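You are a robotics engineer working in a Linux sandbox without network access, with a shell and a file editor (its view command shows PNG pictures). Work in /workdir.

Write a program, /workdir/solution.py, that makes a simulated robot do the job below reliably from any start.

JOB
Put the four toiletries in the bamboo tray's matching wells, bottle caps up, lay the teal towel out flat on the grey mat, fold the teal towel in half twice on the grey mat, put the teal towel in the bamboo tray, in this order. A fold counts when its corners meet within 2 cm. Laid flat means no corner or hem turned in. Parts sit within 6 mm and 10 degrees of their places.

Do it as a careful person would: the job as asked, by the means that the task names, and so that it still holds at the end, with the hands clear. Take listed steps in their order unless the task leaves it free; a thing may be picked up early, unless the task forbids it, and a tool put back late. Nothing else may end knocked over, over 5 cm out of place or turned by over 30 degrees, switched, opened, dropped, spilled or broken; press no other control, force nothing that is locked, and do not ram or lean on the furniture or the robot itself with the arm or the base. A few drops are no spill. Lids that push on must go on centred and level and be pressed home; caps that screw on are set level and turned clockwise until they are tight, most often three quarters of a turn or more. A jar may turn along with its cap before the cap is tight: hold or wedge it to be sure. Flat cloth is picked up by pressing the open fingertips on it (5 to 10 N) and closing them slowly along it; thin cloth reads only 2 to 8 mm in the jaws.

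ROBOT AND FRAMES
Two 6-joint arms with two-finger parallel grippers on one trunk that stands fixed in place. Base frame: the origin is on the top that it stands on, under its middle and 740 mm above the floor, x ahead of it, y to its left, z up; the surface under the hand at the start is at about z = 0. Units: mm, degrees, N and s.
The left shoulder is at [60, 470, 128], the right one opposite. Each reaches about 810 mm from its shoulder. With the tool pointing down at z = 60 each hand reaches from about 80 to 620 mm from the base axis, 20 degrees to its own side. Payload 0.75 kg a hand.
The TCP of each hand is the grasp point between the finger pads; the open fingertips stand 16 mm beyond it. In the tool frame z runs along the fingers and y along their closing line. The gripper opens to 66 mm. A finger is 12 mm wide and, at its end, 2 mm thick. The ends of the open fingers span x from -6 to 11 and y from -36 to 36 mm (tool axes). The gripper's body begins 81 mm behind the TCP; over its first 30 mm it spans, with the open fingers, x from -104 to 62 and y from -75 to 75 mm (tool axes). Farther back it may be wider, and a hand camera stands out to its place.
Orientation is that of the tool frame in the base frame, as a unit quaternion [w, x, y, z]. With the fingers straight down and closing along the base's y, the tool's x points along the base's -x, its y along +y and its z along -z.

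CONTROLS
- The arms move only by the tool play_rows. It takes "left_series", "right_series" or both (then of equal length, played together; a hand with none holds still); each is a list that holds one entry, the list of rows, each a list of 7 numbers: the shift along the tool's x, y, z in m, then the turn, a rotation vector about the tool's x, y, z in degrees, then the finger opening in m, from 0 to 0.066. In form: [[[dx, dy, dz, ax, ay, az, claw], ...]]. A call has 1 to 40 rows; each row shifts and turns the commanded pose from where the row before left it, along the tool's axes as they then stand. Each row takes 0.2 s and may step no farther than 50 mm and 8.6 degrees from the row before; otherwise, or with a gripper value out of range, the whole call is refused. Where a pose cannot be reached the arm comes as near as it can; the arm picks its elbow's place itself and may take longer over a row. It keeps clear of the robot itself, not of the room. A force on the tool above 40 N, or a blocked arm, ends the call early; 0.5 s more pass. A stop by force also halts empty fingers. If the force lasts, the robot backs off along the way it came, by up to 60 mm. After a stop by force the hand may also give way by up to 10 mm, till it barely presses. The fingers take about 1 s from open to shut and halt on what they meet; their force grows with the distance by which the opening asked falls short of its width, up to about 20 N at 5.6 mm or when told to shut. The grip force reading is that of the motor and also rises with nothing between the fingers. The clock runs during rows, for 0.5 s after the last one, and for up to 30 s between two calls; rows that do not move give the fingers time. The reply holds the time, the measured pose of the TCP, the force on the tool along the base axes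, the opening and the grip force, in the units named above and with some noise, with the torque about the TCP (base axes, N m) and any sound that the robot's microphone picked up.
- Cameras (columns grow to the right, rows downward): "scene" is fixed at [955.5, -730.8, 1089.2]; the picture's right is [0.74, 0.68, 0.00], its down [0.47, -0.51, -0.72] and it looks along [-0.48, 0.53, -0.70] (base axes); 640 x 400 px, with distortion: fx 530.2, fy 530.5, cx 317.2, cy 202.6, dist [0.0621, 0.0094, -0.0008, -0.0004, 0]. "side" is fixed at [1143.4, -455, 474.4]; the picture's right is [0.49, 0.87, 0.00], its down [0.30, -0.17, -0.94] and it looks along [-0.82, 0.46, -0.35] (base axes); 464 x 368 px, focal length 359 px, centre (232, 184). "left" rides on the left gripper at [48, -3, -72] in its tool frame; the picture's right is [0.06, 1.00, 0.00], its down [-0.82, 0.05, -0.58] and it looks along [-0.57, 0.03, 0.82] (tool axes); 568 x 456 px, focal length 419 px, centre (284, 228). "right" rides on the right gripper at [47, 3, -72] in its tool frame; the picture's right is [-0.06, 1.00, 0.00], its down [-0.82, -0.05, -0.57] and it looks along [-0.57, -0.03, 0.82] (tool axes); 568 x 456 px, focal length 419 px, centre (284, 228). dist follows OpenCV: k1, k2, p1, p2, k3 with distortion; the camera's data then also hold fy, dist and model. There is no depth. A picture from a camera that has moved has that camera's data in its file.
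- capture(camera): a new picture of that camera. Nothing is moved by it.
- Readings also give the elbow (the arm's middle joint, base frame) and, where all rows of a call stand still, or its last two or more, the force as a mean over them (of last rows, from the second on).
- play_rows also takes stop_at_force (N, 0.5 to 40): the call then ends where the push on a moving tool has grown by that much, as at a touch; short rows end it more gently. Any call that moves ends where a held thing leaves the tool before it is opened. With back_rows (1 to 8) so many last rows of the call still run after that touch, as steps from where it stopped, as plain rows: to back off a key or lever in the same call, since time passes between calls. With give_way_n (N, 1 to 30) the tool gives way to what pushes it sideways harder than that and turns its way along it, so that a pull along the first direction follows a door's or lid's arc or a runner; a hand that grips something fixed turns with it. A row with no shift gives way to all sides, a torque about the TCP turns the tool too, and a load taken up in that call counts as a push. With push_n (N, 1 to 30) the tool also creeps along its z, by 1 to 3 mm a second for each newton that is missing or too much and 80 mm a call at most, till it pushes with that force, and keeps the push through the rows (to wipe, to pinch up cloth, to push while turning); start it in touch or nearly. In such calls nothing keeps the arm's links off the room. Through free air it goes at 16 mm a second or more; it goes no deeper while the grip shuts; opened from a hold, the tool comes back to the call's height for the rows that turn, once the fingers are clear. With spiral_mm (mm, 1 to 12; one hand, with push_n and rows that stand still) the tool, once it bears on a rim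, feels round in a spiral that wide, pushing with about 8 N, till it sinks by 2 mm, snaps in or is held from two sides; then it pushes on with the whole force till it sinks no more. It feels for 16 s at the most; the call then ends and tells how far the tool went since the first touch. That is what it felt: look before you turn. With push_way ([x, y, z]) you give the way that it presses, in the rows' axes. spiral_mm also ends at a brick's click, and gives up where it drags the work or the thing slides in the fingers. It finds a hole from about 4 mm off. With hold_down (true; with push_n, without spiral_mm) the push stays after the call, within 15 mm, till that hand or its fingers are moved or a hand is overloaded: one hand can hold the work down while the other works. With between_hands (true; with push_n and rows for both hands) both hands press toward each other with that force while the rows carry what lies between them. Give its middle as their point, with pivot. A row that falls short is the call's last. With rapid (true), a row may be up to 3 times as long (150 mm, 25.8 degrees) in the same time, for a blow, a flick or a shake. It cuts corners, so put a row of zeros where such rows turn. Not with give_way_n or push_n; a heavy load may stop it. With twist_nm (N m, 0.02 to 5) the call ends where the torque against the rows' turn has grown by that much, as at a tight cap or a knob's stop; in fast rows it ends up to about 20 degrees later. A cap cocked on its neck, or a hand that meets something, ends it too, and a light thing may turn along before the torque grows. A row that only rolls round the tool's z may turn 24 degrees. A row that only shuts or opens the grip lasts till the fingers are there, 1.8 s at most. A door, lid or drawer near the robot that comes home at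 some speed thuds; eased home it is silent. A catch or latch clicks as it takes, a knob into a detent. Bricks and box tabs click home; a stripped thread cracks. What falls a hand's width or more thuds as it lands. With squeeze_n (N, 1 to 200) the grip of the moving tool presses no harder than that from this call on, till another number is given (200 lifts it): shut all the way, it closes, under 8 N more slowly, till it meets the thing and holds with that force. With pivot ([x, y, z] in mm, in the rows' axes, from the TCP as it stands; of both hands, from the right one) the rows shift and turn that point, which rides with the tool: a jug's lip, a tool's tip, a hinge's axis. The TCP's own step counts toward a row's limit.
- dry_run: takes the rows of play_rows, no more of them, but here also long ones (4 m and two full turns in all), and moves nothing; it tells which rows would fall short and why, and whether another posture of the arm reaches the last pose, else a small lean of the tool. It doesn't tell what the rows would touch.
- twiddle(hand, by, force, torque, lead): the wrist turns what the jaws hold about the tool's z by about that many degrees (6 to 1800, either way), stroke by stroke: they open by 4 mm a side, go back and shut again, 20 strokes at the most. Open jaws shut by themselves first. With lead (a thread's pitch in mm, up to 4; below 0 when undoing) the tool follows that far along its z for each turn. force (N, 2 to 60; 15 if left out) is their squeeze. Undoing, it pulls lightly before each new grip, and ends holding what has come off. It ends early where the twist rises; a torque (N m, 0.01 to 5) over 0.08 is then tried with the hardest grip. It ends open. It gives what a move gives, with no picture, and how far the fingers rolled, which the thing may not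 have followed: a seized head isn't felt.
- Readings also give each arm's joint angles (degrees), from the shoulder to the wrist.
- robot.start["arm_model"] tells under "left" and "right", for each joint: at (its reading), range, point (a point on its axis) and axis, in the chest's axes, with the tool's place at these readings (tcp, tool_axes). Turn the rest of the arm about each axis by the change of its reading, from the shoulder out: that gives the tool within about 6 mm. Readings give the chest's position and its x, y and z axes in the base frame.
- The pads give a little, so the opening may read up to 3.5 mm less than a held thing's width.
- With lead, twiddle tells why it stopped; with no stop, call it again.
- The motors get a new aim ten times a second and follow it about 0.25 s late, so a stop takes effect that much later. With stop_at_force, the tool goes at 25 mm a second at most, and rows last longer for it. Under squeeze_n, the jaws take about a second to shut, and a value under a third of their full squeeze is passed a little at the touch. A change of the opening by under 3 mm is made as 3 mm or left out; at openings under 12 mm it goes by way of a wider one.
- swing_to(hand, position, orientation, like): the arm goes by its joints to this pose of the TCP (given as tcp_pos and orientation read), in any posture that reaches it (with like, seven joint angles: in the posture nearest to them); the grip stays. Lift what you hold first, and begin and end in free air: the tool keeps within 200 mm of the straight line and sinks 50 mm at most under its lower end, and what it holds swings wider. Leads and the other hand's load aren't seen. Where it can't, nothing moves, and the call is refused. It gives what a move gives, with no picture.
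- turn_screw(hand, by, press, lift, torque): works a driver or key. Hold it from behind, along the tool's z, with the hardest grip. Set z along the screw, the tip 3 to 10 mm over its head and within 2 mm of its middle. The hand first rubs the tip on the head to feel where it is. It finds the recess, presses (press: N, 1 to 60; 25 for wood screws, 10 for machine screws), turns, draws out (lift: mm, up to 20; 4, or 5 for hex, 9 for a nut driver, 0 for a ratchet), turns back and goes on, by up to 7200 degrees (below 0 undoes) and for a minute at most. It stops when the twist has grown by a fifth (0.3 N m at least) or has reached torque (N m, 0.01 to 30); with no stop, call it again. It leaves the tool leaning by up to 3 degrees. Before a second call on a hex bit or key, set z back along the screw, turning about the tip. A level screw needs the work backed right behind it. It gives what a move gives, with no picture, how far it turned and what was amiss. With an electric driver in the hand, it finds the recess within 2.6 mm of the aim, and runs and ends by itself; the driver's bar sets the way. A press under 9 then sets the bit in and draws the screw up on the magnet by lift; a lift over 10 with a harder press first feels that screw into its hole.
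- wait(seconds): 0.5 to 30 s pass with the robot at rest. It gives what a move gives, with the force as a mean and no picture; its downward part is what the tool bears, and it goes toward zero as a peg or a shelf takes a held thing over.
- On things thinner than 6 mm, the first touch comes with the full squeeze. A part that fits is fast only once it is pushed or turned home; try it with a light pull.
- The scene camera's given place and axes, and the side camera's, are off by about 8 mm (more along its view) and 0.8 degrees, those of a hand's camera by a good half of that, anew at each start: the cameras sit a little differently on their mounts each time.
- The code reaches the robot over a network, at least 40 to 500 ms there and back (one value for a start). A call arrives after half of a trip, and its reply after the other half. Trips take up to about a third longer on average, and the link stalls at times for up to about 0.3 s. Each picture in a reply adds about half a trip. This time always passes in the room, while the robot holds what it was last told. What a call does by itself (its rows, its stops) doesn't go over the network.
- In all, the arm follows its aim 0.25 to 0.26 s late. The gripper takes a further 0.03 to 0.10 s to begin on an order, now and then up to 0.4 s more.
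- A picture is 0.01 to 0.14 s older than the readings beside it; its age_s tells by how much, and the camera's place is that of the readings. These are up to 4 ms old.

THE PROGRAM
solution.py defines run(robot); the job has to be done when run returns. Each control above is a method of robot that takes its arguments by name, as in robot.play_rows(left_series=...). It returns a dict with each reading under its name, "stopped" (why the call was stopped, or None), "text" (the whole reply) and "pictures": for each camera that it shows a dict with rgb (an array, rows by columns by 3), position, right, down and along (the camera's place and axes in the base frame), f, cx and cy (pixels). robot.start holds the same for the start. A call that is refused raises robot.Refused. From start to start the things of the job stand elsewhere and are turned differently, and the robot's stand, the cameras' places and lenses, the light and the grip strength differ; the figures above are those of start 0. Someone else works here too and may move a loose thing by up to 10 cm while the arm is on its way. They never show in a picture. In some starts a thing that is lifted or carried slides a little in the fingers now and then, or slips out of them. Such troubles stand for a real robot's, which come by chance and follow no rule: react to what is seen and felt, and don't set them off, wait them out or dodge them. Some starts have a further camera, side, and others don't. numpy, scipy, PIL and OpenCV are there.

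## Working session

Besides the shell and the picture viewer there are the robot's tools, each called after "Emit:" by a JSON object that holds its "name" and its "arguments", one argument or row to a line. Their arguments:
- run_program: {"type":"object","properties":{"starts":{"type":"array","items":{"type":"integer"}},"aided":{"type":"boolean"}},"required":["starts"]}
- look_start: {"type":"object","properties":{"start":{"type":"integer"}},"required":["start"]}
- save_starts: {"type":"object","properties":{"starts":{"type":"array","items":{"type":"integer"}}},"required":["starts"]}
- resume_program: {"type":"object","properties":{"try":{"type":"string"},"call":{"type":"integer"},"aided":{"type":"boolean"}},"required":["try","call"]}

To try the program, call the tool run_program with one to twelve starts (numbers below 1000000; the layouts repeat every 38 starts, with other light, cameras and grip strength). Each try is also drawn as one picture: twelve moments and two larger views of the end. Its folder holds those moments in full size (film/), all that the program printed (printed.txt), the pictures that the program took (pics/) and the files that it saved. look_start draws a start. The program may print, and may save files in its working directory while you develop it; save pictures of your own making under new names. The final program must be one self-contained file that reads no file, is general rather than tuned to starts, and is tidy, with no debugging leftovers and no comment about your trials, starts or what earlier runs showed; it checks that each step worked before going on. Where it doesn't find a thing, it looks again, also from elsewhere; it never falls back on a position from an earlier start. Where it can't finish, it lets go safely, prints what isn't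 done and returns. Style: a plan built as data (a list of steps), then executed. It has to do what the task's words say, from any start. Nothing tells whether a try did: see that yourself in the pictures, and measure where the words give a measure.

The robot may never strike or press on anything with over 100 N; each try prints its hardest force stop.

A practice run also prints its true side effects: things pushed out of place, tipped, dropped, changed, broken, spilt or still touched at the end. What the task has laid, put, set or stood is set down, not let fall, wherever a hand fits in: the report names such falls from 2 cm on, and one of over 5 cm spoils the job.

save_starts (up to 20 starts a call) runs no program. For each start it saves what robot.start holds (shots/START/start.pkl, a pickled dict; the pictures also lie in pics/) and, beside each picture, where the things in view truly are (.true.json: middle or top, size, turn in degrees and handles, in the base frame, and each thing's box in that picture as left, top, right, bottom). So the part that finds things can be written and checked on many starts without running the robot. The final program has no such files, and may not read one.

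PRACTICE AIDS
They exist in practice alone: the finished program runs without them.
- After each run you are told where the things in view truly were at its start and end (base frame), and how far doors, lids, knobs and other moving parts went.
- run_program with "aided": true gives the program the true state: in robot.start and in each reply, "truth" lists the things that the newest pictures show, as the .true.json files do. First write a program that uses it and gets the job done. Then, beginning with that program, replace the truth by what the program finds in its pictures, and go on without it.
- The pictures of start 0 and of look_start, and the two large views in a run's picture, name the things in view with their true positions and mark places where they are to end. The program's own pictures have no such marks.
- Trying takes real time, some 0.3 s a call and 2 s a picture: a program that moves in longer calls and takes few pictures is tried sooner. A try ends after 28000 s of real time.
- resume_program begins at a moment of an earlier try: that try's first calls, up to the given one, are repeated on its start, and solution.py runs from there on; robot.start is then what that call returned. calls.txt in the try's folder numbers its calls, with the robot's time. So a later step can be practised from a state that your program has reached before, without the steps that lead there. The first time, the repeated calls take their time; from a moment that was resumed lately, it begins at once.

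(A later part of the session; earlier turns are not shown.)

View /workdir/view/b.png

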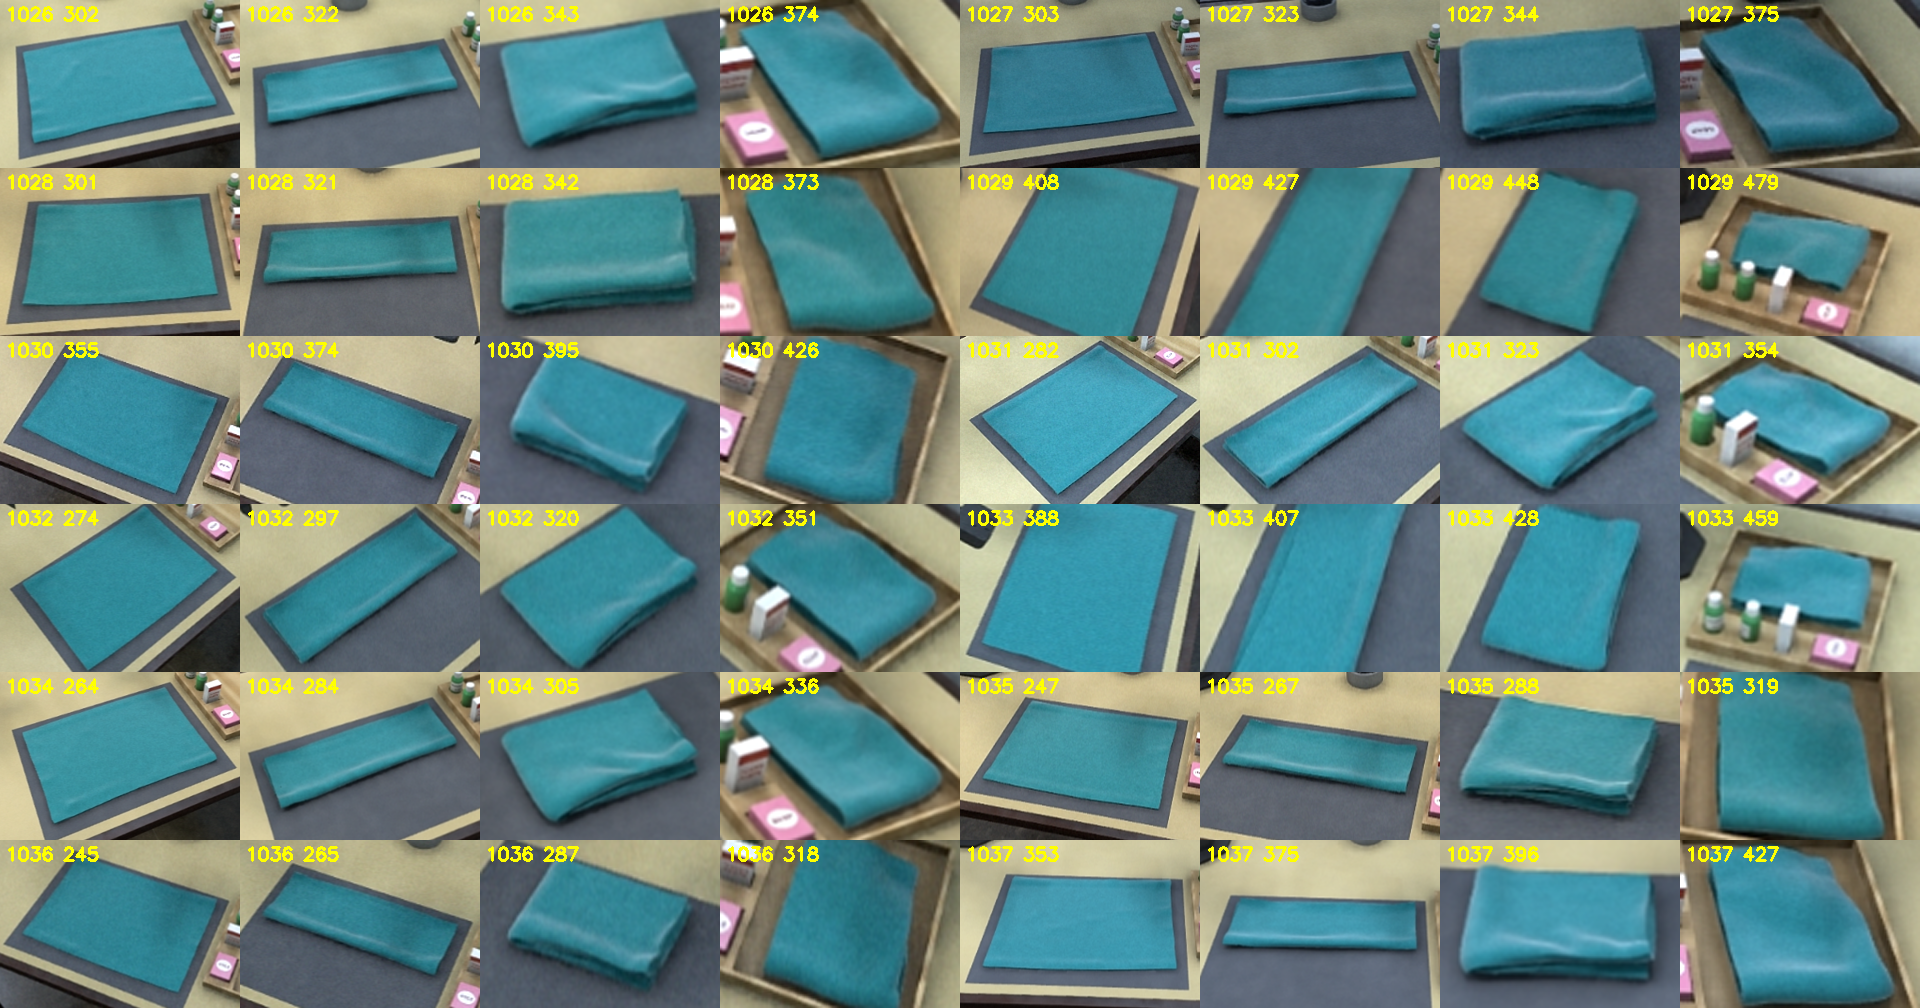

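```bash
cd /workdir; ls; cmp solution.py sol_v1.py && echo same; diff -r src src_v1 && echo srcsame; wc -l solution.py src/*; cat src/85_towel.py
```

```text
dev
pics
runs
shots
sol_v1.py
solution.py
src
src_029
src_033
src_035
src_038
src_040
src_v1
start0
view
same
srcsame
  2021 solution.py
   104 src/10_head.py
   247 src/20_arm.py
   188 src/30_view.py
   163 src/40_survey.py
    97 src/50_things.py
   183 src/55_see_things.py
   374 src/60_toiletries.py
   141 src/70_see_towel.py
   247 src/80_cloth.py
   251 src/85_towel.py
    64 src/90_plan.py
  4080 total


# ---------------------------------------------------------------- laying out, folding and packing the towel

DRAW_OUT = [([265, 30, 470], 30), ([240, 110, 505], 30), ([277, -15, 395], 30), ([353, -265, 170], 15), ([385, -370, 62], 15), ([402, -425, 20], 15)]
FETCH = [(-100, 170, 540), (-60, 20, 500), (-50, -40, 300), (20, 20, 25)]  # from the mat's middle
FIRST_ARC = [(0.15, 65, 0), (0.5, 95, 0), (0.82, 70, 0), (1, 22, 20)]  # share of the way, height, tilt
SECOND_ARC = [(0.1, 80, 2), (0.3, 135, 6), (0.5, 150, 10), (0.7, 125, 14), (0.87, 75, 17), (1, 30, 20)]
# The folded towel is carried near the corner where all four meet, and hangs aslant from there. Each station has the fingertips' place
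# from the middle of the towel as it lies, with x toward the second fold, then the hand's tilt about y and its slant about x.
HANG_UP = [(-30, -16, 110, 0, 15), (35, 19, 260, 0, 29), (35, 19, 300, 0, 29)]
LAY_DOWN = [(108, 12, 300, 0, 29), (108, 12, 230, 0, 29), (107, 12, 168, 0, 29), (-20, -30, 80, 25, 12), (-49, -40, 56, 35, 3), (-52, -41, 30, 40, 0)]
BAY_VIEW = (-70, 30, 280, 0, -15)
SHORT_OF_CORNER = {"left": 30, "right": 33}  # where a hand lets go in the first fold, for the hem to come down on the lower one
MOST_SETBACK = 18.0


class Towel:
    """Lays the towel out on the mat, folds it and puts it in the tray."""

    def __init__(self, rig, survey, toiletries):
        self.rig, self.survey, self.toiletries, self.arms = rig, survey, toiletries, rig.arms
        self.hands = Hands(rig, survey, toiletries)
        self.views = []  # how the towel was seen since it was last touched
        self.last = Move({})  # the last move that was made to open it up
        self.failed = []  # the moves that have failed since
        self.widest, self.spreads = 0.0, []  # how far spreading has opened the towel, and which ways it was spread since to no gain
        self.overshoot = 0.0  # how far the last fold has laid the upper corners beyond the lower ones

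    # ------------------------------------------------------------ looking

    def look(self):
        """Views from the scene camera and from the free hands, which go to where they see the towel best."""
        try:
            points = Outline([self.rig.look("scene")], things=self.toiletries.things).points
        except Failed:
            points = carry(self.survey.mat, [[-140, -450, 0], [140, 400, 0]])
        x = np.clip(points[:, 0].min() - 20, 170, 330)
        ys = {"left": np.clip(points[:, 1].max() - 80, 100, 500), "right": np.clip(points[:, 1].min() + 80, -500, -160)}
        free = self.hands.free
        self.hands.travel({hand: self.arms[hand].leant([x, ys[hand], 250], pointing()) for hand in free}, {hand: OPEN for hand in free})
        scene = self.rig.look("scene")
        for hand in free:
            below = scene.project(self.arms[hand].tip[:3, 3] + box_points([-30, -40, -70], [30, 40, -20], 10))
            note("caught?", hand, np.mean((scene.at(tealness(scene), below) > TEAL) & scene.inside(below))) if np.any(scene.at(tealness(scene), below) > TEAL) else 0
            if np.mean((scene.at(tealness(scene), below) > TEAL) & scene.inside(below)) > 0.15 and not self.hands.holds:
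                self.hands.strip(hand)
                raise Failed("the towel has caught on a finger")
        return [scene] + [self.rig.look(hand) for hand in free]

    def outline(self, z=LAYER / 2):
        note("look", truth_note(Outline(self.__dict__.__setitem__("views", self.look()) or self.views, things=self.toiletries.things))) if not self.views else 0
        self.views = self.views or self.look()
        return Outline(self.views, z, self.toiletries.things)

    def outline_to_act_on(self, z=LAYER / 2):
        outline, self.views = self.outline(z), []
        return outline

    @property
    def bay(self):
        return self.survey.tray @ pose(np.eye(3), at_height(TOWEL_BAY, 0))

    def is_flat(self):
        outline = self.outline()
        return outline.open > 0.93 and outline.is_oblong((265, 301), (400, 436), 20, 16) and outline.lies_within(self.survey.mat, MAT_SIZE)

    def is_folded_once(self):
        return self.outline(LAYER).is_oblong((122, 150), (400, 434), 16, 20) and self.overshoot < 6

    def is_folded_twice(self):
        outline = self.outline(2 * LAYER)
        note("setback", outline.setback(outline.quad()[0][3], 25)) if outline.open < 0.33 else 0
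        return (outline.lies_within(self.survey.mat, MAT_SIZE) and outline.is_oblong((126, 162), (182, 220), 18, 28)
                and self.overshoot < 17 and outline.setback(outline.quad()[0][3], 25) < MOST_SETBACK)

    def is_packed(self):
        outline = self.outline(TRAY_FLOOR + 2 * LAYER)
        note("setback in tray", outline.setback(outline.quad()[0][0], 30), outline.lies_within(self.bay, np.add(TOWEL_BAY_SIZE, 10))) if outline.middle[1] > self.survey.mat_place[1] + 250 else 0
        return (outline.lies_within(self.bay, np.add(TOWEL_BAY_SIZE, 10)) and outline.is_oblong((168, 228), (120, 168), 20, 32)
                and outline.setback(outline.quad()[0][0], 30) < MOST_SETBACK)

    # ------------------------------------------------------------ laying it flat

    def open_up(self):
        """Makes the most promising move that the hands can reach toward laying the towel flat on the mat."""
        outline = self.outline_to_act_on()
        if outline.open > self.widest + (0.03 if outline.open > 0.85 else 0.08):
            self.widest, self.spreads = outline.open, []
        moves = [move for _, move in sorted([*self.by_long_edge(outline), *self.by_diagonal(outline)], key=lambda pair: -pair[0])]
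        moves += [*self.by_corner(outline), *self.by_fetching(outline)]
        move = next((move for most in (2, 4) for move in moves if self.failures(move) < most and self.hands.can_take(move.pinches)), None)
        if move is None:
            raise Failed("the towel is out of reach")
        note("MOVE", f"spread{move.way}" if move.way else "diagonal" if len(move.pinches) == 2 else "draw" if "right" in move.pinches else "fetch")
        self.failed.append(move)
        self.hands.hang_and_lay(move)
        self.last, self.failed = move, []
        self.widest, self.spreads = (self.widest, self.spreads + [move.way]) if move.way else (0, [])

    def failures(self, move):
        """How often the same move has just failed."""
        return sum(all(length(pinch.point - other.pinches[hand].point) < 25 for hand, pinch in move.pinches.items())
                   for other in self.failed if other.pinches.keys() == move.pinches.keys())

    def by_long_edge(self, outline):
        """Moves, with their promise, that hang the towel up by an uncovered long edge and spread it on the mat."""
        after_diagonal = len(self.last.pinches) == 2 and not self.last.way
        for left, right in itertools.permutations([corner for corner in outline.corners() if corner.angle < 128], 2):
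            chord = left.point - right.point
            square = [corner.square and (corner.edges @ unit(way * chord)).max() > 0.88 for corner, way in ((left, -1), (right, 1))]
            if not ((315 if outline.open > 0.7 else 365) < length(chord) < 440 and chord[1] > 0 and any(square)):
                continue
            if all(square) and length(chord) < 375:
                square = [abs(a.angle - 90) < abs(b.angle - 90) for a, b in ((left, right), (right, left))]
            move, share = self.spread(outline, (left, right), square), outline.edge_share(left.point, right.point)
            note("edge", left.point[:2], right.point[:2], [round(c.angle) for c in (left, right)], [int(f) for f in square], move.way, share)
            if share > (0.5 if after_diagonal else 0.7) and self.spreads.count(move.way) < (3 if outline.open > 0.88 else 1):
                odd = abs(length(chord) - TOWEL_SIZE[1]) / 200 + min(abs(corner.angle - 90) for corner in (left, right)) / 40
                yield share + 0.3 * sum(square) - 0.3 * (move.way == self.last.way) - odd, move

    def spread(self, outline, corners, square):
        """The move that spreads the towel by the edge between a left and a right corner, away from the robot (way 1) or toward it."""
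        leftward, missing = unit(corners[0].point - corners[1].point), TOWEL_SIZE[1] - length(corners[0].point - corners[1].point)
        way = int(np.sign(np.cross(leftward, outline.middle - corners[0].point)[2]))
        slack = np.clip(missing, 0, 15) * (missing < 45)
        x, y = self.survey.mat_place[:2]
        end = x - 10 + way * (TOWEL_SIZE[0] / 2 - 20)
        start = min(end - way * 340, 560)
        path = [(350, 310, 0), (start, 300, 0), (start + 10 * way, 262, 0), (end - 60 * way, 35, 15), (end, 8, 20)]
        pinches = {}
        for hand, corner, free, other in zip(HANDS, corners, square, square[::-1]):
            if free or outline.open > 0.68:
                pinch, yaw = hem_pinch(*outline.hem(corner, -SIDE[hand] * leftward, 22 if free else 50), 1), 90 * way
            else:
                pinch, yaw = corner_pinch(corner), SIDE[hand] * (90 - 45 * way)
            inset = SIDE[hand] * (corner.point - pinch.point) @ leftward + (missing - slack) * (0.5 if free == other else other)
            pinch.later = [([x, y + SIDE[hand] * (TOWEL_SIZE[1] / 2 - inset), z], yaw, [0, way * tilt, 0]) for x, z, tilt in path]
            pinches[hand] = pinch
        return Move(pinches, way, shake=outline.open < 0.88)

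    def by_diagonal(self, outline):
        """Moves, with their promise, that hang the drawn-out towel up by two opposite corners, so that the other two come to lie free."""
        y = self.survey.mat_place[1] - 50
        for left, right in itertools.permutations(outline.corners(), 2):
            chord = left.point - right.point
            if length(chord) > 455 and chord[1] > 0 and len(self.last.pinches) < 2:
                apart = min(length(chord), length(TOWEL_SIZE)) - CORNER_INSET * (right.inward - left.inward) @ unit(chord) - 4
                path = [(300, 300), (160, 300), (450, 40), (500, 12)]
                pinches = {hand: corner_pinch(corner, [([x, y + SIDE[hand] * apart / 2, z], SIDE[hand] * 90) for x, z in path])
                           for hand, corner in zip(HANDS, (left, right))}
                yield length(chord) / 380 - 0.5 * (outline.open > 0.68), Move(pinches)

    def by_corner(self, outline):
        """Moves that hang the towel from one corner and draw it out at full length, so that a true corner trails."""
        def promise(corner):
            drawn = length(corner.point - DRAW_OUT[-1][0]) if len(self.last.pinches) == 1 else 0
            return 0.15 * drawn - abs(corner.angle - 85) - 3 * corner.blunt

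        corners = sorted(outline.corners(widest=160), key=promise, reverse=True)
        choosy = len(self.failed) < 2
        moves = [Move({"right": tip_pinch(corner, DRAW_OUT)}, most_gap=7 if choosy else OPEN) for corner in corners]
        return sorted(moves, key=lambda move: choosy and self.failures(move))

    def by_fetching(self, outline):
        """Moves that lift the towel over the toiletries onto the mat. Held near its middle, it hangs the least far down."""
        for point in sorted([outline.middle, *(outline.middle + outline.points[::20]) / 2], key=outline.depth, reverse=True):
            later = [(spot, 0) for spot in [at_height(point, FETCH[0][2]), *self.survey.mat[:3, 3] + FETCH]]
            yield Move({"left": Pinch(at_height(point, TRAY_FLOOR + 3 * LAYER), 0, 56.0, play=(0, -45, 45, 90), later=later)})

    # ------------------------------------------------------------ folding and packing

    def arc(self, start, end, pinch, heights):
        """Stations over which a hem is turned over from start to end, with the fingers pointing ever more back at the fold."""
        across = np.cross(unit(at_height(end - start, 0)), UP)
        turned = wrapped(heading(across) - pinch.yaw)
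        return [(at_height(start + share * (end - start), z), pinch.yaw + share * turned, pinch.tilt, -tilt * across) for share, z, tilt in heights]

    def fold_along(self):
        """Lays the far long edge on the near one, with a hand at either end. Pinching drags the towel a little, so they look again on the way."""
        near_right, far_right, far_left, near_left = (corner.point for corner in self.outline_to_act_on().quad()[0])
        leftward = unit(far_left + near_left - far_right - near_right)
        inward = np.cross(UP, leftward)
        pinches = {"left": hem_pinch(far_left - 20 * leftward, inward, 1), "right": hem_pinch(far_right + 20 * leftward, inward, 1)}

        corners = {}

        def aim(hand, corner):
            corners[hand], end = corner, corner + (5 - 20 * SIDE[hand]) * leftward - SHORT_OF_CORNER[hand] * inward
            pinches[hand].later = self.arc(pinches[hand].point, end, pinches[hand], FIRST_ARC)

        for hand, near in zip(HANDS, (near_left, near_right)):
            corner = (near_left + near_right + SIDE[hand] * TOWEL_SIZE[1] * leftward) / 2
            aim(hand, corner + ((near - corner) @ inward - 17) * inward)
        self.hands.take(pinches)
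        outward = {hand: -SIDE[hand] * 12 * inward for hand in HANDS}  # a lean that brings the near corner into the hand's view
        self.hands.lead({hand: pinch.later[:-2] + [(*pinch.later[-2], outward[hand])] for hand, pinch in pinches.items()}, speed=100)
        for hand in HANDS:
            aim(hand, Outline([self.rig.look(hand)]).corner_near(corners[hand]))
            note("near", hand, corners[hand][:2], tw() and np.array(tw()["own_corners"]).astype(int).tolist())
        self.hands.lead({hand: pinch.later[-1:] for hand, pinch in pinches.items()}, speed=60)
        note("held", truth_now(self.rig), *[self.arms[hand].tip[:3, 3] for hand in HANDS])
        self.hands.let_go(HANDS, 40, 15 * inward)
        near_right, _, _, near_left = self.outline(LAYER).quad()[0]
        self.overshoot = max((near.point - corners[hand]) @ inward for hand, near in zip(HANDS, (near_left, near_right)))
        note("overshoot", *[(near.point - corners[hand]) @ inward for hand, near in zip(HANDS, (near_left, near_right))])

    def fold_across(self):
        """Draws the strip to the right, till its left end is within the right hand's reach, and lays its right end on that."""
        near_right, _, _, near_left = (corner.point for corner in self.outline_to_act_on(LAYER).quad()[0])
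        inward = unit(near_left - near_right)
        aside = 68 * np.cross(inward, UP)
        pinch = hem_pinch(near_right + aside, inward, 2)
        drawn = max(20, near_left[1] - 60) * inward
        start = at_height(pinch.point - drawn, 25)
        pinch.later = self.arc(start, near_left - drawn + aside - 48 * inward, pinch, SECOND_ARC)
        self.hands.take({"right": pinch}, layers=2)
        self.hands.lead({"right": [(start, pinch.yaw, pinch.tilt)]}, speed=80)
        near_left = self.outline_to_act_on(LAYER).farthest(inward - unit(aside))
        self.hands.travel({}, {})
        inward = unit(at_height(near_left + aside - start, 0))
        stations = self.arc(start, near_left + 68 * np.cross(inward, UP) - 32 * inward, pinch, SECOND_ARC)
        self.hands.lead({"right": stations[:-1]}, speed=100)
        self.hands.lead({"right": stations[-1:]}, speed=60)
        note("held", truth_now(self.rig), self.arms["right"].tip[:3, 3], near_left)
        self.hands.let_go(["right"], 44, 18 * inward)
        self.overshoot = length(self.outline(2 * LAYER).quad()[0][3].point - near_left)
        note("overshoot", self.overshoot)

    def pack(self):
        """Hangs the folded towel by its open end and lays it down in the tray's bay, the fold first."""
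        self.toiletries.look_round([WELLS_VIEW, BAY_VIEW])
        self.views = []
        outline = self.outline_to_act_on(2 * LAYER)
        near_right, far_right, far_left, near_left = outline.quad()[0]
        inward = unit(near_right.point + far_right.point - near_left.point - far_left.point)
        pinch = hem_pinch(outline.hem(near_left, far_left.point - near_left.point, 28)[0], inward, 4)
        lying = flat_pose(*near_left.point[:2], heading(inward)) @ flat_pose(102, 70, 0)
        pinch.later = [(carry(frame, [x, y, z]), heading(-frame[:3, 1]), frame[:3, :3] @ [slant, -tilt, 0])
                       for frame, way in ((lying, HANG_UP), (self.bay, LAY_DOWN)) for x, y, z, tilt, slant in way]
        if not self.hands.can_take({"left": pinch}):
            self.open_up()
            raise Failed("the folded towel lay out of reach")
        self.hands.take({"left": pinch}, layers=4)
        self.hands.lead({"left": pinch.later[:5]}, speed=100)
        self.rig.robot.wait(seconds=0.5)
        note("hanging", truth_now(self.rig))
        self.hands.lead({"left": pinch.later[5:]}, speed=70)
        note("held", truth_now(self.rig))
        self.hands.let_go(["left"], 50, -15 * self.bay[:3, 0])
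        self.views = self.look() + [self.toiletries.look_from(*BAY_VIEW)]
```

```bash
cd /workdir; cat dev/final_corners.py; cat dev/mk_corners.py | head -60; cat dev/build.py; ls runs | tail -30
```

```text
import numpy as np
np.set_printoptions(precision=1,suppress=True,linewidth=200)
D={62:[[294,276,9],[292,282,14],[293,277,19],[297,274,25]],64:[[302,275,28],[295,284,18],[298,279,14],[302,278,9]],65:[[293,370,9],[292,370,15],[292,373,22],[306,369,34]],66:[[240,375,9],[236,374,14],[242,371,21],[250,372,31]],
67:[[294,276,19],[303,272,28],[298,275,9],[297,273,14]],68:[[291,274,9],[295,272,14],[291,282,20],[300,271,30]],70:[[295,377,19],[306,370,27],[296,372,9],[299,371,15]],71:[[292,376,20],[301,369,23],[294,371,9],[295,372,15]],72:[[295,318,20],[304,314,26],[292,319,9],[295,316,14]],
1026:[[244,319,9],[241,323,14],[246,316,20],[251,313,29]],1027:[[244,321,15],[240,322,9],[253,317,29],[241,326,20]],1028:[[251,321,15],[251,321,9],[256,315,27],[245,333,19]],1029:[[256,319,14],[261,322,9],[259,319,28],[248,323,19]],
1030:[[293,278,19],[301,272,26],[294,274,9],[298,274,15]],1031:[[289,274,9],[293,280,16],[292,273,19],[302,266,31]],1032:[[292,275,9],[296,278,15],[295,282,21],[302,272,32]],1033:[[247,371,15],[246,373,9],[256,368,29],[242,378,19]],
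1034:[[288,273,9],[291,272,14],[292,272,21],[300,268,29]],1035:[[248,321,20],[253,316,28],[248,322,9],[249,322,15]],1036:[[252,323,27],[247,331,20],[249,333,14],[249,334,9]],1037:[[302,270,27],[305,269,36],[299,275,9],[297,272,17]]}
R=[]
for k,C in D.items():
    C=np.array(C,float); C=C[np.argsort(C[:,2])]; R.append((C[1:,:2]-C[0,:2]).ravel()); print(k,R[-1],np.linalg.norm(C[:,None,:2]-C[None,:,:2],axis=2).max().round(1))
R=np.array(R); print(R.mean(0),R.std(0))
"""Collects the looks after folds and packs, with the identity of the corners."""
import sys,re; sys.path.insert(0,'/workdir/dev')
from chk_towel import *
def own(l): return np.array(eval(l.split('own ')[1].split(' seen')[0]))
out=[]
for run in sys.argv[1:]:
    L=open(run+'/dbg.txt').read().split('\n'); V=None; order=None
    for i,l in enumerate(L):
        if '] held [[' not in l: continue
        back=next(x for x in L[i::-1] if '] pinch' in x); kind='F1' if 'left' in back and 'right' in back else 'F2' if 'right' in back else 'P'
        j=next((k for k in range(i,len(L)) if '] look' in L[k]),None)
        if j is None: continue
        call=int(L[j].split()[0][1:]); C=own(L[j]); info={}
        if kind=='F1':
            nl=[x for x in L[i-6:i] if '] near' in x]; mid=np.array(eval('[['+nl[0].split('[[')[1])); up=mid[:,2]>30; left=mid[:,1]>mid[:,1].mean()
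            try: order=[int(np.flatnonzero(m)[0]) for m in (~up&left,up&left,up&~left,~up&~left)]
            except IndexError: order=None; continue
            info['found']=[np.array(re.findall(r'-?\d+\.\d*',x.split('[[')[0].split('] near')[1])[2:4],float) for x in nl]
        elif kind=='F2': info['found']=np.array(re.findall(r'-?\d+\.\d*',l.split(']]')[1])[3:5],float)
        if order is None: continue
        if V is None: V=readlog(run)
        vs=[]
        for k in range(call-2,min(len(V),call+(3 if kind=='P' else 1))):
            if V[k][0]=='capture': vs.append((V[k][1]['camera'],V[k][2],next({a:b for a,b in x[2].items() if a!='pictures'} for x in V[k::-1] if 'left_orientation' in x[2])))
        st=dict(V[0][2]); st['pictures']={h:{a:b for a,b in st['pictures'][h].items() if a!='rgb'} for h in HANDS}; info['start']=st
        gap=next(x for x in L[i::-1] if '] gaps' in x).split('gaps ')[1]
        d=dict(run=run[5:],call=call,kind=kind,C=C[order].astype(float),gap=gap,views=vs,**info)
        pickle.dump(d,open(f'/tmp/corners/{run[5:]}_{call}_{kind}.pkl','wb'))
import glob,re
def source(notes=True):
    s=''.join(open(f).read() for f in sorted(glob.glob('/workdir/src/*.py'))).rstrip('\n')+'\n'
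    return s if notes else re.sub(r'(?m)^ *note\(.*\n','',s)
if __name__=='__main__':
    import sys
    s=source(False)
    if len(sys.argv)>1:
        s=source()+'\n\n'+open('/workdir/dev/harness.py').read()+'\n'+open(sys.argv[1]).read()
    open('/workdir/solution.py','w').write(s); open('/workdir/dev/sol.py','w').write(source()+'\n\ndef note(*a):\n    print(*a)\ndef truth_now(o):\n    return 0\ndef truth_note(o):\n    return 0\n')
    compile(s,'solution.py','exec')
035_start60
035_start61
036_start30
037_start30
038_start30
039_start62
039_start63
039_start64
039_start65
039_start66
039_start67
039_start68
039_start69
039_start70
039_start71
039_start72
039_start73
040_start30
041_start1026
041_start1027
041_start1028
041_start1029
041_start1030
041_start1031
041_start1032
041_start1033
041_start1034
041_start1035
041_start1036
041_start1037
```

```bash
cd /workdir; cat src/10_head.py src/80_cloth.py src/90_plan.py
```

```text
"""Packs a bamboo tray: four toiletries go into their wells, then a towel is laid flat, folded twice and put in.

Lengths are in mm. Angles given as plain numbers are in degrees; joint vectors are in radians.
Poses are 4 x 4 matrices in the base frame unless their name says otherwise.
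"""
import itertools
from dataclasses import dataclass
from functools import cached_property
from typing import Callable

import cv2
import numpy as np
from scipy import ndimage
from scipy.spatial import KDTree
from scipy.spatial.distance import cdist
from scipy.spatial.transform import Rotation

HANDS = ("left", "right")
UP = np.array([0.0, 0.0, 1.0])


class Failed(Exception):
    """A step could not be done."""


# ---------------------------------------------------------------- geometry

def spin(axis, angle):
    """Rotation by an angle in radians about axis 0, 1 or 2."""
    c, s = np.cos(angle), np.sin(angle)
    i, j = (axis + 1) % 3, (axis + 2) % 3
    matrix = np.eye(3)
    matrix[i, i], matrix[i, j], matrix[j, i], matrix[j, j] = c, -s, s, c
    return matrix


def turn(degrees):
    """Rotation matrix of a rotation vector."""
    return cv2.Rodrigues(np.radians(np.asarray(degrees, float)))[0]


def turn_of(matrix):
    """Rotation vector of a rotation matrix."""
    return np.degrees(Rotation.from_matrix(matrix).as_rotvec())


def pose(rotation, position):
    matrix = np.eye(4)
    matrix[:3, :3], matrix[:3, 3] = rotation, position
    return matrix


def inverse(frame):
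    return pose(frame[:3, :3].T, -frame[:3, :3].T @ frame[:3, 3])


def nudge(six):
    """Pose of a shift and a rotation vector."""
    return pose(turn(six[3:6]), six[:3])


def flat_pose(x, y, yaw):
    return pose(spin(2, np.radians(yaw)), [x, y, 0.0])


def shifted(frame, by):
    return pose(frame[:3, :3], frame[:3, 3] + by)


def carry(frame, points):
    """Points given in a frame, in that frame's parent."""
    return np.asarray(points, float) @ frame[:3, :3].T + frame[:3, 3]


def length(vector):
    return np.linalg.norm(vector, axis=-1)


def unit(vector):
    return vector / np.maximum(length(vector), 1e-9)[..., None]


def heading(vector):
    return np.degrees(np.arctan2(vector[1], vector[0]))


def along(degrees):
    """Level unit vector with this heading."""
    return np.array([np.cos(np.radians(degrees)), np.sin(np.radians(degrees)), 0.0])


def wrapped(degrees, period=360.0):
    return (degrees + period / 2) % period - period / 2


def at_height(point, z):
    return np.array([point[0], point[1], z], float)


def pointing(yaw=0.0, lean=0.0, toward=None):
    """Tool rotation: fingers down and turned by yaw, then leant so that they point toward a heading."""
    axis = along((yaw if toward is None else toward) - 90.0)
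    return turn(lean * axis) @ spin(2, np.radians(yaw)) @ np.diag([-1.0, 1.0, -1.0])



# ---------------------------------------------------------------- handling cloth

PINCH_PUSH = 7.0
PINCH_BEARING = 9.0, 19.0  # as read, with the joints' friction
LEAST_GAP = 2.0
CORNER_INSET = 38.0
# For one, two and four layers: the pinch's inset from the hem, its height, opening and tilt, and the least gap of a hold.
HEM_PINCHES = {1: (15, 1, 44, 0, LEAST_GAP), 2: (17, 2, 48, 7, 4.0), 4: (22, 7, 59, 14, 7.5)}
SCOOP_TILT, SCOOP_OPENING = 16.0, 25.0
SHAKE = [-50, 50, -50, 50, -50, 0]  # in time with the swing of the hanging towel
SIDE = {"left": 1, "right": -1}
REST = {"left": [290, 440, 220], "right": [220, -440, 220]}


@dataclass
class Pinch:
    """Where the fingertips come down, the heading across their closing line, and how wide they stand."""
    point: np.ndarray
    yaw: float
    opening: float
    tilt: tuple = (0.0, 0.0, 0.0)  # a rotation vector that sets one finger lower
    play: tuple = (0,)  # by how much the yaw may be off
    later: list = ()  # stations that the hand has to take with this hold


def corner_pinch(corner, later=()):
    """A pinch across a corner's bisector; its yaw points out of the cloth."""
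    return Pinch(corner.point + CORNER_INSET * corner.inward, heading(-corner.inward), 50.0, play=(0, -15, 15, -30, 30), later=later)


def tip_pinch(corner, later):
    """A pinch along a corner's bisector, from which the cloth hangs as a flat sheet."""
    return Pinch(corner.point + 34 * corner.inward, heading(-corner.inward) + 90, 44.0, play=(0, -15, 15, -30, 30), later=later)


def hem_pinch(hem, inward, layers):
    """A pinch with one finger just outside a point on a hem, set a little lower, and the other on the cloth."""
    inset, height, opening, tilt, _ = HEM_PINCHES[layers]
    across = np.cross(inward, UP)
    return Pinch(hem + inset * inward + UP * height, heading(across), opening, tilt * across)


@dataclass
class Move:
    """Pinches, each with its later stations; the towel may be shaken at the first of these and hangs at rest at the second."""
    pinches: dict
    way: int = 0
    shake: bool = False
    most_gap: float = OPEN


class Hands:
    """Pinches, carries and lets go of cloth. A station is (fingertips' position, yaw of the pinch[, tilt of the tool])."""

    def __init__(self, rig, survey, toiletries):
        self.rig, self.survey, self.toiletries, self.arms = rig, survey, toiletries, rig.arms
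        self.holds = {}  # for each hand that holds cloth, how far the tool's yaw is from its pinch's
        self.least_gap = LEAST_GAP

    @property
    def free(self):
        return [hand for hand in HANDS if hand not in self.holds]

    def tool_at(self, hand, station, offset):
        position, yaw, *tilt = station
        return self.arms[hand].leant(position, turn(np.sum(tilt + [np.zeros(3)], axis=0)) @ pointing(yaw + offset))

    def room(self, tool):
        """How far the hand, but for its fingertips, is from the toiletries, the tray and the wall."""
        points = hand_points(50)
        return clearance(carry(tool, points[points[:, 2] < -35]), self.toiletries.things, self.survey.tray)

    def best_hold(self, hand, pinch):
        """The tool's pose for a pinch and its yaw's offset: with a level closing line, and free to go on to the later stations."""
        arm, options = self.arms[hand], []
        for flip, play in itertools.product((0, 180), pinch.play):
            try:
                later = [self.tool_at(hand, station, flip + play) for station in pinch.later]
            except Failed:
                continue
            for lean in sorted(range(-36, 37, 6), key=abs):
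                wanted = turn(pinch.tilt) @ pointing(pinch.yaw + flip + play, lean)
                try:
                    tool = arm.leant(pinch.point, wanted, most=8)
                except Failed:
                    continue
                rolls = np.degrees([arm.solve(each)[5] for each in [tool] + later])
                room = min(self.room(each) for each in [tool] + later)
                if room > 2 and np.abs(np.diff(rolls)).max(initial=0) < 170:
                    cost = (0.3 * abs(lean) + 170 * abs(tool[2, 1] - wanted[2, 1]) + 0.3 * abs(play) + 0.03 * np.abs(rolls).max()
                            + max(0, np.abs(rolls).max() - 150) + max(0, 15 - room))
                    options.append((cost, tool, flip + play))
        if not options:
            raise Failed(f"the {hand} hand cannot take the towel at {pinch.point.round()}")
        return min(options, key=lambda option: option[0])[1:]

    def can_take(self, pinches):
        """Whether the hands reach some pinches and their later stations without meeting."""
        try:
            ways = {hand: itertools.repeat(self.rest(hand)) for hand in HANDS}
            for hand, pinch in pinches.items():
                tool, offset = self.best_hold(hand, pinch)
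                ways[hand] = [tool] + [self.tool_at(hand, station, offset) for station in pinch.later]
        except Failed:
            return False
        return all(self.rig.room_between({hand: self.arms[hand].solve(tool) for hand, tool in zip(HANDS, tools)}) > 12
                   for tools in zip(*ways.values()))

    def rest(self, hand):
        """Where a hand keeps out of the other's way and out of the scene camera's view of the mat."""
        return self.arms[hand].leant(REST[hand], pointing())

    def move(self, ways, **options):
        stopped = self.rig.move(ways, **options)
        if stopped:
            raise Failed(stopped)

    def travel(self, goals, openings):
        """Takes the empty hands to poses or to their rest, over the towel and the toiletries, and wide of each other while they turn."""
        goals = {hand: goals[hand] if hand in goals else self.rest(hand) for hand in self.free}
        rooms = [self.rig.room_between(joints) for joints in ({}, {hand: self.arms[hand].solve(goal) for hand, goal in goals.items()})]
        ways = {}
        for hand, goal in goals.items():
            arm = self.arms[hand]
            wide = [shifted(tool, [0, SIDE[hand] * max(0, 140 - room) / 2, 0]) for tool, room in zip((arm.pose, goal), rooms)]
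            ways[hand] = [arm.raised(tool, max(OVER_THINGS, (tool @ TIP)[2, 3])) for tool in (arm.pose, *wide, goal)] + [goal]
        if ways:
            self.move(ways, speed=230, openings=openings, rest=1)

    def take(self, pinches, layers=1):
        """Presses the open fingertips on the cloth, closes them slowly, lifts them a little and checks that they hold it."""
        holds = {hand: self.best_hold(hand, pinch) for hand, pinch in pinches.items()}
        tools = {hand: tool for hand, (tool, _) in holds.items()}
        note("pinch", *[f"{hand} {(tool @ TIP)[:3, 3].round()} {tool[:3, 2].round(2)} {holds[hand][1]}" for hand, tool in tools.items()])

        def over(height):
            return {hand: self.arms[hand].raised(tool, (tool @ TIP)[2, 3] + height) for hand, tool in tools.items()}

        self.travel(over(40), {hand: pinch.opening for hand, pinch in pinches.items()})
        self.move(over(12), speed=80)
        self.holds.update({hand: offset for hand, (_, offset) in holds.items()})
        self.move(tools, speed=40, push=PINCH_PUSH, rest=1)
        note("pressed", *[self.arms[hand].pose[:3, 3] - tool[:3, 3] for hand, tool in tools.items()])
        for hand in tools:
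            if layers == 4:
                self.scoop(hand, pinches[hand])
            self.shut(hand)
        self.move(over(18), speed=60)
        note("gaps", *[self.arms[hand].gap for hand in tools])
        self.least_gap = HEM_PINCHES[layers][-1]
        self.check_holds()

    def bear_down(self, hand):
        """Presses anew, and harder each time, until the fingertips bear on the cloth as they should."""
        arm = self.arms[hand]
        for push in PINCH_PUSH * np.array([1, 1.6, 2.2]):
            if arm.gap < 14 or PINCH_BEARING[0] < arm.bearing < (PINCH_BEARING[1] if push == PINCH_PUSH else np.inf):
                break
            self.rig.press([hand], push)

    def scoop(self, hand, pinch):
        """Tilts the hand further as it closes, so that the outer finger stays on the mat and gets under the lowest layer."""
        arm = self.arms[hand]
        self.bear_down(hand)
        note("scoop", arm.tip[:3, 3] - pinch.point, arm.bearing)
        tip = pose(turn(SCOOP_TILT * unit(pinch.tilt)) @ arm.tip[:3, :3], arm.tip[:3, 3] + 3 * np.cross(UP, unit(pinch.tilt)))
        if self.rig.move({hand: tip @ inverse(TIP)}, push=arm.push or PINCH_PUSH, openings={hand: SCOOP_OPENING}):
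            arm.opening = min(OPEN, arm.gap)
        note("scooped", arm.tip[:3, 3] - pinch.point, arm.bearing, arm.gap)

    def shut(self, hand):
        """Closes the fingers along the cloth, going on where its giving way ends a call early."""
        arm = self.arms[hand]
        for _ in range(5):
            self.bear_down(hand)
            note("shut", hand, arm.gap, arm.bearing)
            stopped = arm.opening > 16 and self.rig.grip({hand: 12}, (arm.opening - 12) / 40)
            if not (stopped or self.rig.grip({hand: 0})):
                return
            arm.opening = min(OPEN, arm.gap)
        raise Failed("the fingers do not close on the towel")

    def check_holds(self):
        for hand in self.holds:
            if self.arms[hand].gap < self.least_gap:
                raise Failed(f"the {hand} hand has no hold on the towel")

    def lead(self, stations, speed=120.0):
        """Carries the cloth through stations, as many for each hand, and checks that it is still held."""
        self.move({hand: [self.tool_at(hand, station, self.holds[hand]) for station in way] for hand, way in stations.items()}, speed=speed, rest=1)
        self.check_holds()

    def hang_and_lay(self, move):
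        self.take(move.pinches)
        if any(self.arms[hand].gap > move.most_gap for hand in move.pinches):
            raise Failed("the fingers hold more than one layer")
        ways = {}
        for hand, pinch in move.pinches.items():
            arm, (position, yaw, *_) = self.arms[hand], pinch.later[0]
            roll = arm.solve(self.tool_at(hand, pinch.later[0], self.holds[hand]))[5] - arm.joints[5]
            turned = wrapped(yaw - pinch.yaw + arm.sense * np.degrees(roll)) - arm.sense * np.degrees(roll)  # the way that the wrist can go
            ways[hand] = [(at_height((pinch.point + position) / 2, 0.55 * position[2]), yaw - turned / 2), (position, yaw)]
        self.lead(ways, speed=150)
        if move.shake:
            self.lead({hand: [(np.add(position, [swing, 0, 0]), yaw) for swing in SHAKE] for hand, (_, (position, yaw)) in ways.items()}, speed=235)
        self.lead({hand: pinch.later[1:2] for hand, pinch in move.pinches.items()})
        self.rig.robot.wait(seconds=0.5)
        note("hanging", truth_now(self.rig))
        self.lead({hand: pinch.later[2:] for hand, pinch in move.pinches.items()})
        self.let_go(list(move.pinches), away=(20 * move.way, 0, 0))

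    def let_go(self, hands, opening=40.0, away=(0.0, 0.0, 0.0)):
        """Opens the fingers, draws them out of the cloth and lifts them."""
        self.rig.grip({hand: opening for hand in hands}, 0.4)
        ways = {}
        for hand in hands:
            self.holds.pop(hand)
            arm = self.arms[hand]
            out = arm.raised(shifted(arm.pose, away), arm.tip[2, 3] + 35)
            ways[hand] = [out, arm.raised(out, max(OVER_THINGS, arm.tip[2, 3] + 50))]
        self.move(ways, speed=80)

    def put_down(self):
        """Lowers whatever the hands still hold onto the table, well clear of the tray, and lets go of it."""
        holding = [hand for hand in self.holds if self.arms[hand].gap >= LEAST_GAP and self.arms[hand].tip[2, 3] > 45]
        empty = [hand for hand in self.holds if hand not in holding]
        if empty:
            self.let_go(empty, OPEN)
        if holding:
            self.travel({}, {})
            ways = {}
            for hand in holding:
                arm = self.arms[hand]
                spot = np.clip(arm.tip[:3, 3], [280, -450, 0], [460, self.survey.mat_place[1] + (60 if len(holding) == 1 else 200), 400])
                ways[hand] = [arm.leant(at_height(spot, z), pointing(heading(-arm.pose[:3, 0]))) for z in (spot[2], 30)]
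            self.rig.move(ways, speed=120)
            self.let_go(holding, OPEN)

    def strip(self, hand):
        """Frees a finger on which the cloth has caught: over the mat, it rises until the cloth's weight pulls it off."""
        self.holds[hand] = 0
        self.travel({}, {})
        self.holds.pop(hand)
        spots = [self.survey.mat[:3, 3] + [-50 + swing, SIDE[hand] * 30, z] for swing, z in [(0, 250), (0, 400)] + [(swing, 400) for swing in SHAKE]]
        self.move({hand: [self.arms[hand].leant(spot, pointing()) for spot in spots]}, speed=200)


# ---------------------------------------------------------------- the plan

@dataclass
class Step:
    """An action that is tried until its check holds, and how to let go if it fails. One that follows starts from the result of the step before."""
    name: str
    act: Callable
    is_done: Callable
    let_go: Callable
    tries: int
    follows: bool = False


def make_plan(rig):
    survey = Survey(rig)
    toiletries = Toiletries(rig, survey)
    towel = Towel(rig, survey, toiletries)
    put_down = towel.hands.put_down
    return [Step("find the mat and the tray", survey.measure, survey.is_sound, put_down, 3),
            Step("put the toiletries in their wells", toiletries.move_one, toiletries.are_in, toiletries.release, 14),
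            Step("lay the towel out flat on the mat", towel.open_up, towel.is_flat, put_down, 60),
            Step("fold the towel in half", towel.fold_along, towel.is_folded_once, put_down, 7, follows=True),
            Step("fold the towel in half again", towel.fold_across, towel.is_folded_twice, put_down, 7, follows=True),
            Step("put the towel in the tray", towel.pack, towel.is_packed, put_down, 7, follows=True),
            Step("leave the toiletries in their wells", toiletries.move_one, toiletries.are_still_in, toiletries.release, 4)]


def execute(plan):
    """Works through the steps, going back where a result has come undone; gives the steps that are not done."""
    index = 0
    while index < len(plan):
        step = plan[index]
        try:
            if step.is_done():
                print("done:", step.name)
                note("DONE", step.name, step_note(plan))
                index += 1
                continue
            if step.follows and not plan[index - 1].is_done():
                print("to do again:", plan[index - 1].name)
                note("BACK", plan[index - 1].name)
                index -= 1
                continue
            if step.tries > 0:
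                step.act()
        except (Failed, ValueError) as failure:
            print(f"{step.name}: {failure}")
            note("FAILED", failure)
            try:
                step.let_go()
            except Failed as further:
                print(f"letting go: {further}")
                note("FAILED again", further)
        if step.tries == 0:
            break
        step.tries -= 1
    return plan[index:]


def run(robot):
    left = execute(make_plan(Rig(robot)))
    print("not done: " + "; ".join(step.name for step in left) if left else "the job is done")
```

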